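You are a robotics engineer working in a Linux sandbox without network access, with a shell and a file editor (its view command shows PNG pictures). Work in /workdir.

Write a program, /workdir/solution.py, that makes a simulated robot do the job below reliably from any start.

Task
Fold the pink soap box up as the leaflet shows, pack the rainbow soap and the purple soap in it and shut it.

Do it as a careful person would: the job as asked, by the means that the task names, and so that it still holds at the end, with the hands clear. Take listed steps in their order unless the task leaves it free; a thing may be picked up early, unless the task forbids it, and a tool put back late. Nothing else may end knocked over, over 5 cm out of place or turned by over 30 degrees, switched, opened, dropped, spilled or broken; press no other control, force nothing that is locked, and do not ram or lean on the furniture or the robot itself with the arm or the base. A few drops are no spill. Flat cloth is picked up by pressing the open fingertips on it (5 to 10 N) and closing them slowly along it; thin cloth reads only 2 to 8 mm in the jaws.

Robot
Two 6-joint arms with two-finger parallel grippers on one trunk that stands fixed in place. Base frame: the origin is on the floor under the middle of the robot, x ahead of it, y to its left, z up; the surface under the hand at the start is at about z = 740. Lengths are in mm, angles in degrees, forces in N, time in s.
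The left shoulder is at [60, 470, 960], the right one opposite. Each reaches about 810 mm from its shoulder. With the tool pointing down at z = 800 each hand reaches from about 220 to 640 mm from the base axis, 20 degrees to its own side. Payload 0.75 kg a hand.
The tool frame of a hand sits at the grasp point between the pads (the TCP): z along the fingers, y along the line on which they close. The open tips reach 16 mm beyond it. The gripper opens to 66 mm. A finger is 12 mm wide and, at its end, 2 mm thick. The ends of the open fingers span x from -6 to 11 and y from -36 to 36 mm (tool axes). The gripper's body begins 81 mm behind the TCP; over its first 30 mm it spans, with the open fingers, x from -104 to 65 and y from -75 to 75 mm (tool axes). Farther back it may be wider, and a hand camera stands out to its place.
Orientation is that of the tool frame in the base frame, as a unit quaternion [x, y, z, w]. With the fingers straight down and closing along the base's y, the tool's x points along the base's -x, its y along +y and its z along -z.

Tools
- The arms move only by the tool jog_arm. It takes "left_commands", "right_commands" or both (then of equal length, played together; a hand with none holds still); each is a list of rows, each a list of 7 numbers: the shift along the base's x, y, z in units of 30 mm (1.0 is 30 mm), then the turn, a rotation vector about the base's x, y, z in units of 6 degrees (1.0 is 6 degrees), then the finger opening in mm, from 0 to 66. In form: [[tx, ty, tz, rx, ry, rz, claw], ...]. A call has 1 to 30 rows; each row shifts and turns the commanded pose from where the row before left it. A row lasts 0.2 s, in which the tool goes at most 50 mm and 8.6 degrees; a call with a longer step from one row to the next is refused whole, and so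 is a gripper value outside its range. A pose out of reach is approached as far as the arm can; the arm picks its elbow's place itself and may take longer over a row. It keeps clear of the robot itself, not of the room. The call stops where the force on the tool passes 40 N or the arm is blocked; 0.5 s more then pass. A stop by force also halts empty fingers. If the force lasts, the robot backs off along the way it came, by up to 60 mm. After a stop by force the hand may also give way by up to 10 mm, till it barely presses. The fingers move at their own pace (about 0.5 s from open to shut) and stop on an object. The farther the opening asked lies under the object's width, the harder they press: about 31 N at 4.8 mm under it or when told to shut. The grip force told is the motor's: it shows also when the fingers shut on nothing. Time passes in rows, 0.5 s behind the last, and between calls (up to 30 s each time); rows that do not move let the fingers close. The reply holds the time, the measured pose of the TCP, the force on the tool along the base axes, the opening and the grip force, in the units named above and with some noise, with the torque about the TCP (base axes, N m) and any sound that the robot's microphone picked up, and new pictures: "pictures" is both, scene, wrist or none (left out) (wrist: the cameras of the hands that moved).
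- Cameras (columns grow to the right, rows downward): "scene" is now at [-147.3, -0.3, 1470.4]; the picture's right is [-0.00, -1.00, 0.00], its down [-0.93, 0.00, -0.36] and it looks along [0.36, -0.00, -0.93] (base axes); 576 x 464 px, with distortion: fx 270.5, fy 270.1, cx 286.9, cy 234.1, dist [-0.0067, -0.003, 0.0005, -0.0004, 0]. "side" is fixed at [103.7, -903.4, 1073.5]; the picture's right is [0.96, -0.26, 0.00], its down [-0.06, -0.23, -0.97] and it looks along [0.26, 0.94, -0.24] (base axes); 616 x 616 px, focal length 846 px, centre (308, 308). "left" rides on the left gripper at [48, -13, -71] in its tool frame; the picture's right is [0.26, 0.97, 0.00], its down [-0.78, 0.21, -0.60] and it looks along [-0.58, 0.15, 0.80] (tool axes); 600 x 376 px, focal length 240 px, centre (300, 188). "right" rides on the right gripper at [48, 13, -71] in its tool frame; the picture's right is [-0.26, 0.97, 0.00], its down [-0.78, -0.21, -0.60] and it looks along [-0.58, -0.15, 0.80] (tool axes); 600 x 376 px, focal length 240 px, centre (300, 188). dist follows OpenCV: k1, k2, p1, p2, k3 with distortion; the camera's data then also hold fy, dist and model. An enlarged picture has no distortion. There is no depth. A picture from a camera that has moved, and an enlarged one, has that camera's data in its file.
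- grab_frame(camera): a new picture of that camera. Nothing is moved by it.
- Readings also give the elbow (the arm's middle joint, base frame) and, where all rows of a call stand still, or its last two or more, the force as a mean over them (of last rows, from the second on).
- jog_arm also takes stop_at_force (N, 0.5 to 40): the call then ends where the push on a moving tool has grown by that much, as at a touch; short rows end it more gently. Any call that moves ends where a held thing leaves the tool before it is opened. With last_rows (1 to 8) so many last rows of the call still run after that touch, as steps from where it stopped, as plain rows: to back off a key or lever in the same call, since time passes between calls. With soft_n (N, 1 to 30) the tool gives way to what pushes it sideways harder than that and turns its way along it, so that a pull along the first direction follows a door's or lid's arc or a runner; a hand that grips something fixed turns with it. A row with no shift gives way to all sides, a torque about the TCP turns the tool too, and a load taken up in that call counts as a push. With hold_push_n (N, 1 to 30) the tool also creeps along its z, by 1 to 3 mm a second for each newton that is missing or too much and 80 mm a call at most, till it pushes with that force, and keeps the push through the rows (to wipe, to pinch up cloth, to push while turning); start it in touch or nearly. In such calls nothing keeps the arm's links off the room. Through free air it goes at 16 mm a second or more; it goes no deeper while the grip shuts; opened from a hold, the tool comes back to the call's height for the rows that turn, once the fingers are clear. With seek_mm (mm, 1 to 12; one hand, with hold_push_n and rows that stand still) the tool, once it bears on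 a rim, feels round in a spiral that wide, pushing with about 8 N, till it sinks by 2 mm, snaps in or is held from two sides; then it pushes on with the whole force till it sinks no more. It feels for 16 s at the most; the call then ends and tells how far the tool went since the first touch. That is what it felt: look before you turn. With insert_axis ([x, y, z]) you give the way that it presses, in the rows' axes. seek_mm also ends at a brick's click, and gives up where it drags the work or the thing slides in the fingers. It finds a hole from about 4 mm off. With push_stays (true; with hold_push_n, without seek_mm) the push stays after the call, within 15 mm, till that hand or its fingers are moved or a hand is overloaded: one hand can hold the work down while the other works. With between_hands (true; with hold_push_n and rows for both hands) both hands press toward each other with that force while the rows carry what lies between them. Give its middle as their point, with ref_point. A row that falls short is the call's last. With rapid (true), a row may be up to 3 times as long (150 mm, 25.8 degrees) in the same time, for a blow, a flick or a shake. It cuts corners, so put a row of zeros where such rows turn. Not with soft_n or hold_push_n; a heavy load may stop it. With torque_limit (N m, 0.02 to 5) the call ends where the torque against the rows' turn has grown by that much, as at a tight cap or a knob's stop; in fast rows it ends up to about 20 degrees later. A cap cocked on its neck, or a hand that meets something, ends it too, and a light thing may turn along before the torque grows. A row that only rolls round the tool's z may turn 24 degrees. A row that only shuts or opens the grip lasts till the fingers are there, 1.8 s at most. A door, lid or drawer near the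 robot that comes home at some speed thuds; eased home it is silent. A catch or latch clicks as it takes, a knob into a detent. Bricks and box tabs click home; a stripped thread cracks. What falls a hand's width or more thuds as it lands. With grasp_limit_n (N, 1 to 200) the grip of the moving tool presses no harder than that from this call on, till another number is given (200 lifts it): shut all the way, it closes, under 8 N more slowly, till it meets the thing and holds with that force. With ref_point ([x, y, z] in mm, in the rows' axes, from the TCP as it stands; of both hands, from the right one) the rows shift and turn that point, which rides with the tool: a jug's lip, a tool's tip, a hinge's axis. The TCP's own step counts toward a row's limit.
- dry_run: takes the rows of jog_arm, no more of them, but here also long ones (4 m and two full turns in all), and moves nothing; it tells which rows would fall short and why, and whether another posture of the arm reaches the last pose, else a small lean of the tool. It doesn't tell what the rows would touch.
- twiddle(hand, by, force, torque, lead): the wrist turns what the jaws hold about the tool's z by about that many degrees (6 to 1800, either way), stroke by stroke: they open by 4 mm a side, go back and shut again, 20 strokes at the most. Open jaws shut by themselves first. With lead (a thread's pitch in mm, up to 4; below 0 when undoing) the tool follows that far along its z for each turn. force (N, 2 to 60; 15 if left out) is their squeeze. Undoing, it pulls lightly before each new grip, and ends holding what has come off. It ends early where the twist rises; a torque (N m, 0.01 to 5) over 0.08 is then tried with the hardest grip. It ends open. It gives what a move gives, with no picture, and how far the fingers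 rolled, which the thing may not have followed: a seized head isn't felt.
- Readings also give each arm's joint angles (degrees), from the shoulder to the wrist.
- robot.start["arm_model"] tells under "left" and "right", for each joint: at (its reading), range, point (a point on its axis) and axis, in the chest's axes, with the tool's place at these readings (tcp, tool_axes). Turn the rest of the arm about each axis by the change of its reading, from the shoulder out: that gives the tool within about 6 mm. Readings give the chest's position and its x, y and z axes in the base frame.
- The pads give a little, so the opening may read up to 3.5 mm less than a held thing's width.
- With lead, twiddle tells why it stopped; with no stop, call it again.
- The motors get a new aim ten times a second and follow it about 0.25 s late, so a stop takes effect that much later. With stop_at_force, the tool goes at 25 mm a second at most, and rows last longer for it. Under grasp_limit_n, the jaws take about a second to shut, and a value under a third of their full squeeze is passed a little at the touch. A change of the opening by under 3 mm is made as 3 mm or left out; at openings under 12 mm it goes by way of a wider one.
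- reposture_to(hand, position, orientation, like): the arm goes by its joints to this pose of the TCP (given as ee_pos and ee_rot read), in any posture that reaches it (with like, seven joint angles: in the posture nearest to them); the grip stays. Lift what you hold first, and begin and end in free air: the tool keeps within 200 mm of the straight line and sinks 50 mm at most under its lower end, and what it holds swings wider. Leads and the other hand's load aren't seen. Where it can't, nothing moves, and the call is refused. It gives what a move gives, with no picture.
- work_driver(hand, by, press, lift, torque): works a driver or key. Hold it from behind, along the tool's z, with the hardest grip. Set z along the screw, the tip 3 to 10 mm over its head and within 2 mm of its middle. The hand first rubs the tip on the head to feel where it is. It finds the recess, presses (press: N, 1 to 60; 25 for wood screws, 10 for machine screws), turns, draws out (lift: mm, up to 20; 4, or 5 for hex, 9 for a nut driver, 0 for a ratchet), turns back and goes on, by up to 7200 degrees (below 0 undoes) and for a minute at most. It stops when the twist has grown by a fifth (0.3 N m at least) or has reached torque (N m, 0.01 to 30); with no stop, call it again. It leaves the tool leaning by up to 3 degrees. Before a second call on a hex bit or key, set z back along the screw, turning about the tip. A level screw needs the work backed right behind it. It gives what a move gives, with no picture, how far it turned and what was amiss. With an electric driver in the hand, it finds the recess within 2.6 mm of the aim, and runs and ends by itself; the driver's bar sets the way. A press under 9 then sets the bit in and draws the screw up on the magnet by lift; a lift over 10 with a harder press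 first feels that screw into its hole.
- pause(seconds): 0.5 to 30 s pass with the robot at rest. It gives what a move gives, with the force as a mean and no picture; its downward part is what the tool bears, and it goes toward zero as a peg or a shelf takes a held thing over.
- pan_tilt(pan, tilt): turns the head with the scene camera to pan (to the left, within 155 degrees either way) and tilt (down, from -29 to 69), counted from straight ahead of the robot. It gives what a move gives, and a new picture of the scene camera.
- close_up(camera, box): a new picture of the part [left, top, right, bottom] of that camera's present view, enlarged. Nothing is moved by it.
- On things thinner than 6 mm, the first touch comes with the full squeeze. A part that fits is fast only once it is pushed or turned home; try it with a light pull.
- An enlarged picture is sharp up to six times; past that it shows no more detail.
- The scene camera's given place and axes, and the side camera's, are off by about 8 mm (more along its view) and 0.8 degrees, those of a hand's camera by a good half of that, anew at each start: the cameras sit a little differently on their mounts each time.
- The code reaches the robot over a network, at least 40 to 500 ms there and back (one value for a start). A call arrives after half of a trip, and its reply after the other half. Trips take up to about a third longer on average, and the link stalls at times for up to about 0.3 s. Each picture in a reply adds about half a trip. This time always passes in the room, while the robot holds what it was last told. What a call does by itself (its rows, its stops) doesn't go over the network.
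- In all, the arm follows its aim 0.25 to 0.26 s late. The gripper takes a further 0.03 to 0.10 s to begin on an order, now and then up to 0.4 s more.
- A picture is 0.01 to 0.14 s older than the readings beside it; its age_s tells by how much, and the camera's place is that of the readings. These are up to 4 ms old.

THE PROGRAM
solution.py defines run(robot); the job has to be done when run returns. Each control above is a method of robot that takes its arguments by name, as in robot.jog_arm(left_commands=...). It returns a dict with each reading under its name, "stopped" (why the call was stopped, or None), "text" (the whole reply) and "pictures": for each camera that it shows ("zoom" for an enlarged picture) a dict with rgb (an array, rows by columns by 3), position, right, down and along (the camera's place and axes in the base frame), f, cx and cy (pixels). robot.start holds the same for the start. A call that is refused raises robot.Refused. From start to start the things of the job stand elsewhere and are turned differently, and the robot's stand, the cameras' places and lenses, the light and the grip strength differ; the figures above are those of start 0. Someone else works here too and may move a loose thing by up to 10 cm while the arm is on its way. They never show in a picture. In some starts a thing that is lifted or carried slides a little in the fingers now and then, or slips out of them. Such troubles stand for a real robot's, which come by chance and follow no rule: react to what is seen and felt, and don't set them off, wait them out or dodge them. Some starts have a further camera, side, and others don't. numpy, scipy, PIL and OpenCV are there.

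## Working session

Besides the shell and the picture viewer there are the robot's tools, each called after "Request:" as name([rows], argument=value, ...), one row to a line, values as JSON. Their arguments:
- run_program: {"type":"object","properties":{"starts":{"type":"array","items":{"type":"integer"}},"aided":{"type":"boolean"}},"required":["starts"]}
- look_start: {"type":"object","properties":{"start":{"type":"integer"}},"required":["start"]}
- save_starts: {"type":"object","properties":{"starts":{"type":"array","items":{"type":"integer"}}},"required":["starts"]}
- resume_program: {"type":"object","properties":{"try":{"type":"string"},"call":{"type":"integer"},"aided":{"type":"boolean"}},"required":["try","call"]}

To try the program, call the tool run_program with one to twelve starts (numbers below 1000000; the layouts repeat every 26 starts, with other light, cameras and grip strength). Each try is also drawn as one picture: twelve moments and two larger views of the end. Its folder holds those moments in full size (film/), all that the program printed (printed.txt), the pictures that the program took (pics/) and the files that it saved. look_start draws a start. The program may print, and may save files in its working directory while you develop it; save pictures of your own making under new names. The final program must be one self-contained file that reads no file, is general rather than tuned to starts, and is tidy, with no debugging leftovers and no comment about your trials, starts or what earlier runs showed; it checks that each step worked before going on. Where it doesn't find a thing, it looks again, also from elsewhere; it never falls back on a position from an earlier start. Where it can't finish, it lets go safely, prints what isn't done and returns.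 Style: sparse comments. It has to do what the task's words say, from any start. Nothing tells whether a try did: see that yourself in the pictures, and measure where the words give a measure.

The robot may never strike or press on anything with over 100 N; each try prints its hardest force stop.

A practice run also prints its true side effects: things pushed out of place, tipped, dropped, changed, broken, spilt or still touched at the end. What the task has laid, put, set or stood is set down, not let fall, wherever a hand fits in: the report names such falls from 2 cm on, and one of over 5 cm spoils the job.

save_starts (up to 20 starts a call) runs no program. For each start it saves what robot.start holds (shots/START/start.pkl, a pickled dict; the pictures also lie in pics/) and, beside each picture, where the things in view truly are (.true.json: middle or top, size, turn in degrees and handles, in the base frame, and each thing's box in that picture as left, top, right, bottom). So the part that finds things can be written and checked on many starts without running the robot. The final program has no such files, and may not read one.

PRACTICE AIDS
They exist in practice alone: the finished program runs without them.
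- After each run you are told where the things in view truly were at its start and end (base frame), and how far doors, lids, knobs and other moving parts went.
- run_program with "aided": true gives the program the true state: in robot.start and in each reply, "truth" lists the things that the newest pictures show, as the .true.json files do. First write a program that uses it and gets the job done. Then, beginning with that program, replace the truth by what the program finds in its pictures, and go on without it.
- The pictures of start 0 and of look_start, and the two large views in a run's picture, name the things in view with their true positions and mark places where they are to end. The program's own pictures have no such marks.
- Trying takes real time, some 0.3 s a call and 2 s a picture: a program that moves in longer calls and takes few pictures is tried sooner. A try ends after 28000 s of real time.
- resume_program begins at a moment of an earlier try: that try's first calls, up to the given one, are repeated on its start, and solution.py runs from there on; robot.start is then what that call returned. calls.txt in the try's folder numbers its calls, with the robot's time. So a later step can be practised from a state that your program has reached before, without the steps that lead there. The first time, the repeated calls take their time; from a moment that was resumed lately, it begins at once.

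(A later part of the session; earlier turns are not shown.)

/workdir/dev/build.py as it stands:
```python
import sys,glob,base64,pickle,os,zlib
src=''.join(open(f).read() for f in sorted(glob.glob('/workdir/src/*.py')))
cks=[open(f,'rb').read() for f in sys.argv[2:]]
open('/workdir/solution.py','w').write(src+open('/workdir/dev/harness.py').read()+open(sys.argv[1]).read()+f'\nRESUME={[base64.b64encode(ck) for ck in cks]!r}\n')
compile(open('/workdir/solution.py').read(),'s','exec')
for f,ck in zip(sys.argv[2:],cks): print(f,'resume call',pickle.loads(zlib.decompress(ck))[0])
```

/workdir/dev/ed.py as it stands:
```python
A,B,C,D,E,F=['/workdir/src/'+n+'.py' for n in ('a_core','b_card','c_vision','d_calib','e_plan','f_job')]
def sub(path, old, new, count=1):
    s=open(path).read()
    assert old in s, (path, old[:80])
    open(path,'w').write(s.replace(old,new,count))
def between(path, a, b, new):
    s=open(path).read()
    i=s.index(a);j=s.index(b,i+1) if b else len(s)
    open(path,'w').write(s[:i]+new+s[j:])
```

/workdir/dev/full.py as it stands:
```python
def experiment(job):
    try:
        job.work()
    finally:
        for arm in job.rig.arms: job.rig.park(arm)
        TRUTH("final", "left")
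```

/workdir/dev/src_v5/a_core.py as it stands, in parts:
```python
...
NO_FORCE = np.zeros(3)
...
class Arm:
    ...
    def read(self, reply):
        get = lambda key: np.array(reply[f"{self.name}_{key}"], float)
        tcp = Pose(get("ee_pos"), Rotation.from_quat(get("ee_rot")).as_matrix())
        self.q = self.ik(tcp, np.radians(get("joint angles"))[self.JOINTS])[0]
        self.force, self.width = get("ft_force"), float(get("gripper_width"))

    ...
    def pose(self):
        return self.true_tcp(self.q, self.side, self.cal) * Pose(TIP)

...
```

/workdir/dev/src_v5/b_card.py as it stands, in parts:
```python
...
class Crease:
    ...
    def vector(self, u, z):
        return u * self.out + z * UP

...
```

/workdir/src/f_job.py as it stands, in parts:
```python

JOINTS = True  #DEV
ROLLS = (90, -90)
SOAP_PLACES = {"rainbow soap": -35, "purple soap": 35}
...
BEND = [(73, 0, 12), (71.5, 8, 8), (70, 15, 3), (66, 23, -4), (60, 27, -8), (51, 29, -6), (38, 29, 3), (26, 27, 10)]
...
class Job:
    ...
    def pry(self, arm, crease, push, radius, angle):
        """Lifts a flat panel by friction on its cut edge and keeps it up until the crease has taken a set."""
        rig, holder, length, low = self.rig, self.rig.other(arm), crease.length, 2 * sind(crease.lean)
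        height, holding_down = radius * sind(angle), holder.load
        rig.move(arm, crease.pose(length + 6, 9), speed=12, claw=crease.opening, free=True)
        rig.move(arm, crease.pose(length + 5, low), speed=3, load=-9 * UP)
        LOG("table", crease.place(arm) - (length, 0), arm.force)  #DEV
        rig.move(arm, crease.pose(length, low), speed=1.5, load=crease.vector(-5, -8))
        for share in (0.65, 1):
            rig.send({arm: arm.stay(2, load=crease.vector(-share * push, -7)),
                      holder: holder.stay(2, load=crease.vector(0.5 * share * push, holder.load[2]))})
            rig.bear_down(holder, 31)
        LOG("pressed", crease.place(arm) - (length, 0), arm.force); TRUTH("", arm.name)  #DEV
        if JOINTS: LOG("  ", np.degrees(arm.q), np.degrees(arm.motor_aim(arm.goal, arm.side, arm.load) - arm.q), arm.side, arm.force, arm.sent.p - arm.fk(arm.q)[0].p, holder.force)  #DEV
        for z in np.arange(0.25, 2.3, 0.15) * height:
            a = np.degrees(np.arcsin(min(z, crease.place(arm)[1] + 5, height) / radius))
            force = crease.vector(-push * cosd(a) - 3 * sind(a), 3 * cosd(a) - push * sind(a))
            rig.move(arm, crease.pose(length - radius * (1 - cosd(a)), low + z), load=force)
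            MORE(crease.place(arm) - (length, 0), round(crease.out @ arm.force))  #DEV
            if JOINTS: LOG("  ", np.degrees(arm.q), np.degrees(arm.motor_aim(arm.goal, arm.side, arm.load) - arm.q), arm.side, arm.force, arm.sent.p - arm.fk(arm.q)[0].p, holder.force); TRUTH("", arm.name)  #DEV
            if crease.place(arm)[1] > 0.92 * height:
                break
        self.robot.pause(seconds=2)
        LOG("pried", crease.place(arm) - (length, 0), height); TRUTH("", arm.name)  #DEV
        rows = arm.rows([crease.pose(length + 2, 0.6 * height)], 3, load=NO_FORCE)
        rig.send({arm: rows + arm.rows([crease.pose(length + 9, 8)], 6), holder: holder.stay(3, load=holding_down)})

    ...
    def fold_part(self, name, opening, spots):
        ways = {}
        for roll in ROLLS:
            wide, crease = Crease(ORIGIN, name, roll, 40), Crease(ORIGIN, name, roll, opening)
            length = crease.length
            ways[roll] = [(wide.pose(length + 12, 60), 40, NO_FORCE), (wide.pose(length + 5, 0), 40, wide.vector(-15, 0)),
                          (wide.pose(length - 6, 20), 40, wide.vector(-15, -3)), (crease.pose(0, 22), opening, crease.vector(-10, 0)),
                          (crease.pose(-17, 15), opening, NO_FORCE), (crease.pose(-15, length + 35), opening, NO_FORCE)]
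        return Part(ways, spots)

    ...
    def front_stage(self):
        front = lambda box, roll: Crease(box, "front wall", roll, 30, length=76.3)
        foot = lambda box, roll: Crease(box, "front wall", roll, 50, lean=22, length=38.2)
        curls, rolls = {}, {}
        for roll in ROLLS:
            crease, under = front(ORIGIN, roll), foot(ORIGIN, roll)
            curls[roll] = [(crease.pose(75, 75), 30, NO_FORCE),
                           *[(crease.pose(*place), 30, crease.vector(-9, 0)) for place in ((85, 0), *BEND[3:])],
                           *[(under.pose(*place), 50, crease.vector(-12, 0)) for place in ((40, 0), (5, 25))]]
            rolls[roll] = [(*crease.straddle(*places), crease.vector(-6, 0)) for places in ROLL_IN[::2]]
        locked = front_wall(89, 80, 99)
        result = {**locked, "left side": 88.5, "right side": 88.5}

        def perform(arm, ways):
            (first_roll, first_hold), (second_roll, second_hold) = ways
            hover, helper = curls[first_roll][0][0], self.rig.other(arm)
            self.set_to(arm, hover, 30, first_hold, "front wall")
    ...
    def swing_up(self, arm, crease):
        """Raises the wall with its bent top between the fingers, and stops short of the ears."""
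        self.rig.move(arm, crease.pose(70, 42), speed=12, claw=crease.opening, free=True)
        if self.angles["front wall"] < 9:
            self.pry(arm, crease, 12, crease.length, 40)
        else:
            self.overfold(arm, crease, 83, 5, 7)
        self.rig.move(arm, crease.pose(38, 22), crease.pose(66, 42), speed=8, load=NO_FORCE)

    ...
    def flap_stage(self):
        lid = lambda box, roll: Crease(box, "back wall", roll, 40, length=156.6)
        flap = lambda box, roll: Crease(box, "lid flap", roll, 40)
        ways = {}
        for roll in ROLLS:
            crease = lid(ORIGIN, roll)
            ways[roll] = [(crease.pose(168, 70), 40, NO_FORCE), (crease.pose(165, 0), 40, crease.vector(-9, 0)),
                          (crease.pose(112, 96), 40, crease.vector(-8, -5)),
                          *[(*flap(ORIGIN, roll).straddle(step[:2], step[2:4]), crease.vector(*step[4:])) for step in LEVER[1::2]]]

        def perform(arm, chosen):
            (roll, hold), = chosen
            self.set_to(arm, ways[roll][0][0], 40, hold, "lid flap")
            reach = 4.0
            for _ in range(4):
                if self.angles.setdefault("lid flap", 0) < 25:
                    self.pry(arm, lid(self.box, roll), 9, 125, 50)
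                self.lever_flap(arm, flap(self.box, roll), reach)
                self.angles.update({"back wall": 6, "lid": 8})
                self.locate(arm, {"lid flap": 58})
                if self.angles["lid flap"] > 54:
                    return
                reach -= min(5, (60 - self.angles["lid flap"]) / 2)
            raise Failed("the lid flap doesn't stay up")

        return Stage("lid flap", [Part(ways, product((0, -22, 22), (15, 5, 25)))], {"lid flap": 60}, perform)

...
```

```bash
cd /workdir && python3 - <<'E'
exec(open('/workdir/dev/ed.py').read())
sub(F,'(wide.pose(length + 5, 0), 40, wide.vector(-15, 0)),','(wide.pose(length + 3, 0), 40, wide.vector(-16, 4.5)),')
sub(F,'''*[(crease.pose(*place), 30, crease.vector(-9, 0)) for place in ((85, 0), *BEND[3:])],
                           *[(under.pose(*place), 50, crease.vector(-12, 0)) for place in ((40, 0), (5, 25))]]''',
'''(crease.pose(82, 0), 30, crease.vector(-10, 4)),
                           *[(crease.pose(*place), 30, crease.vector(-9, 0)) for place in BEND[3:]],
                           (under.pose(40, 0), 50, crease.vector(-12, 7)), (under.pose(5, 25), 50, crease.vector(-10, 0))]''')
sub(F,'(crease.pose(165, 0), 40, crease.vector(-9, 0))','(crease.pose(165, 0), 40, crease.vector(-9, 3))')
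sub(F,'crease.pose(38, 22), crease.pose(66, 42), speed=8, load=NO_FORCE)','crease.pose(40, 22), crease.pose(46, 68), speed=8, load=NO_FORCE)')
sub(F,'JOINTS = True  #DEV\n','')
s=open(F).read()
open(F,'w').write(''.join(l for l in s.splitlines(True) if 'if JOINTS' not in l))
E
(timeout 570 python3 dev/t2.py 0 1 2 3 4 5 6 7 8 9 10 11 12 > /tmp/a.txt 2>&1 & timeout 570 python3 dev/t2.py 13 14 15 16 17 18 19 20 21 22 23 24 25 > /tmp/b.txt 2>&1; wait); cat /tmp/a.txt /tmp/b.txt
```

```text
0 >rs:R(300,-20,-52)0.47 >ls:L(320,80,-122)0.92 >fw:L(340,160,158)0.17 >rlw:L(440,80,68)0.16 >llw:L(300,280,-152)0.25 >lf:L(300,100,-52)0.19 >sal:R(380,40,-2)0.18 67s
1 >>>ls:L(300,180,-150)0.34 >rs:L(320,120,60)0.90 >fw:L(340,180,150)0.23 >llw:L(300,300,-160)0.38 >rlw:L(420,60,60)0.39 >lf:L(380,60,-10)0.14 >sal:R(380,40,0)0.19 46s
2 ls:L(366,105,-121)0.52 >>rs:L(380,140,39)0.61 >fw:L(340,160,159)0.17 >rlw:L(460,80,69)0.09 >llw:L(340,260,-151)0.27 >lf:L(320,80,-41)0.15 >sal:R(380,40,-1)0.18 31s
3 >ls:L(340,180,-150)0.39 >rs:L(380,140,40)0.63 >fw:L(360,180,140)0.36 >llw:L(360,280,-170)0.23 >rlw:L(440,100,60)0.31 >lf:L(380,60,-10)0.14 >sal:R(380,40,0)0.19 37s
4 >rs:L(360,160,29)0.30 >ls:L(380,140,-141)0.61 >fw:L(340,160,159)0.19 >rlw:L(460,100,69)0.10 >llw:L(340,280,-161)0.33 >lf:L(380,40,-11)0.13 >sal:R(380,40,-1)0.18 37s
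5 >rs:L(360,140,32)0.33 >ls:L(380,100,-118)0.73 >fw:L(340,140,162)0.18 >rlw:L(460,80,72)0.11 >llw:L(320,260,-148)0.21 >lf:L(380,40,-8)0.10 >sal:R(380,20,2)0.17 37s
6 >>>rs:L(320,200,28)0.49 >ls:L(320,200,-112)2.22 >fw:L(320,180,128)0.52 >llw:L(320,300,-162)0.29 >rlw:L(480,140,78)0.92 >lf:L(280,140,-72)0.40 >sal:R(340,120,-12)1.07 35s
7 >>rs:L(340,160,28)0.30 >ls:L(380,140,-112)0.93 >fw:L(340,180,148)0.25 >rlw:L(460,80,58)0.18 >llw:L(340,280,-162)0.36 >lf:L(320,80,-42)0.15 >sal:R(380,40,-2)0.18 47s
8 ls:L(351,97,-118)0.45 >rs:L(380,100,62)0.73 >fw:L(340,140,162)0.18 >rlw:L(460,80,72)0.11 >llw:L(340,280,-158)0.27 >lf:L(380,40,-8)0.10 >sal:R(380,20,2)0.17 37s
9 >ls:L(340,160,-147)0.32 >rs:L(360,100,63)0.73 >fw:L(340,140,163)0.18 >rlw:L(460,80,73)0.12 >llw:L(320,240,-147)0.23 >lf:L(400,40,-7)0.10 >sal:R(380,20,3)0.19 41s
10 ls:L(328,167,-147)0.32 >rs:L(360,100,63)0.73 >fw:L(340,140,163)0.18 >rlw:L(460,80,73)0.12 >llw:L(300,260,-147)0.21 >lf:L(380,40,-7)0.10 sal:R(380,40,-7)0.27 27s
11 >ls:L(340,120,-117)0.48 >rs:L(380,100,63)0.73 >fw:L(340,160,163)0.21 >rlw:L(460,100,73)0.13 >llw:L(340,280,-157)0.26 >lf:L(380,40,-7)0.09 sal:R(380,40,-7)0.27 25s
12 >>ls:L(340,180,-148)0.38 >rs:L(380,140,42)0.68 >fw:L(340,140,162)0.18 >rlw:L(460,80,72)0.11 >llw:L(340,280,-158)0.27 >lf:L(380,40,-8)0.10 sal:R(380,40,-8)0.30 30s
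13 >ls:L(320,200,-143)0.58 >rs:L(360,120,47)0.80 >fw:L(340,200,147)0.39 >llw:L(320,300,-163)0.27 >rlw:L(440,60,67)0.36 >lf:L(320,100,-33)0.18 >sal:R(360,60,-3)0.22 63s
14 >>ls:L(360,160,-151)0.30 >rs:L(380,140,39)0.61 >fw:L(340,160,159)0.17 >rlw:L(460,80,69)0.09 >llw:L(340,260,-151)0.27 >lf:L(380,40,-11)0.13 >sal:R(380,40,-1)0.18 56s
15 >>rs:L(360,160,31)0.32 >ls:L(380,140,-139)0.65 >fw:L(340,160,161)0.18 >rlw:L(460,80,71)0.10 >llw:L(340,280,-159)0.29 >lf:L(380,40,-9)0.10 >sal:R(380,20,1)0.17 51s
16 >>rs:L(340,180,26)0.47 >ls:L(380,140,-114)1.08 >fw:L(340,200,136)0.61 >llw:L(340,280,-164)0.26 >rlw:L(460,80,66)0.57 >lf:L(300,120,-54)0.31 >sal:R(320,100,-4)0.48 36s
17 >>ls:L(340,180,-146)0.44 >rs:L(380,120,34)0.65 >fw:L(340,180,144)0.37 >llw:L(340,280,-166)0.19 >rlw:L(440,60,64)0.33 >lf:L(340,80,-16)0.17 >sal:R(360,60,-6)0.21 48s
18 >ls:L(300,200,-149)0.50 >rs:L(380,160,41)0.81 >fw:L(340,200,141)0.42 >llw:L(320,240,-149)0.23 >rlw:L(500,120,81)0.60 >lf:L(320,100,-39)0.17 >sal:R(340,80,1)0.31 41s
19 >rs:R(340,-40,-58)0.48 >ls:L(380,80,-118)0.72 >fw:L(340,140,162)0.18 >rlw:L(460,80,72)0.11 >llw:L(340,280,-158)0.27 >lf:L(380,40,-8)0.10 >sal:R(380,20,2)0.17 48s
20 >ls:L(320,160,-143)0.39 >rs:L(380,140,37)0.61 >fw:L(340,180,157)0.24 >rlw:L(460,100,67)0.10 >llw:L(320,280,-153)0.26 >lf:L(320,80,-43)0.15 >sal:R(380,40,-3)0.18 38s
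21 >ls:L(360,160,-154)0.30 >rs:L(380,120,36)0.62 >fw:L(340,160,156)0.18 >rlw:L(460,80,66)0.10 >llw:L(320,280,-154)0.31 >lf:L(380,60,-14)0.15 >sal:R(380,40,-4)0.20 29s
22 >>rs:L(360,160,22)0.35 >ls:L(360,140,-108)1.05 >fw:L(340,180,152)0.23 >rlw:L(460,100,62)0.14 >llw:L(360,280,-168)0.35 >lf:L(340,80,-38)0.17 >sal:R(340,60,2)0.24 31s
23 >>ls:L(360,160,-158)0.35 >rs:L(380,140,42)0.68 >fw:L(340,160,162)0.19 >rlw:L(460,80,72)0.11 >llw:L(320,260,-148)0.21 >lf:L(380,40,-8)0.10 >sal:R(380,20,2)0.17 32s
24 >>rs:L(360,160,28)0.30 >ls:L(380,100,-112)0.88 >fw:L(340,160,158)0.17 >rlw:L(460,100,68)0.10 >llw:L(340,280,-162)0.36 >lf:L(320,80,-42)0.15 >sal:R(380,40,-2)0.18 27s
25 >>rs:L(360,160,23)0.32 >ls:L(380,140,-137)0.72 >fw:L(340,140,163)0.19 >rlw:L(460,80,73)0.12 >llw:R(440,-60,113)0.26 >lf:L(380,40,-7)0.10 sal:R(380,40,-7)0.27 30s
```

```bash
cd /workdir && python3 dev/build.py dev/full.py
```

```text
(no output)
```

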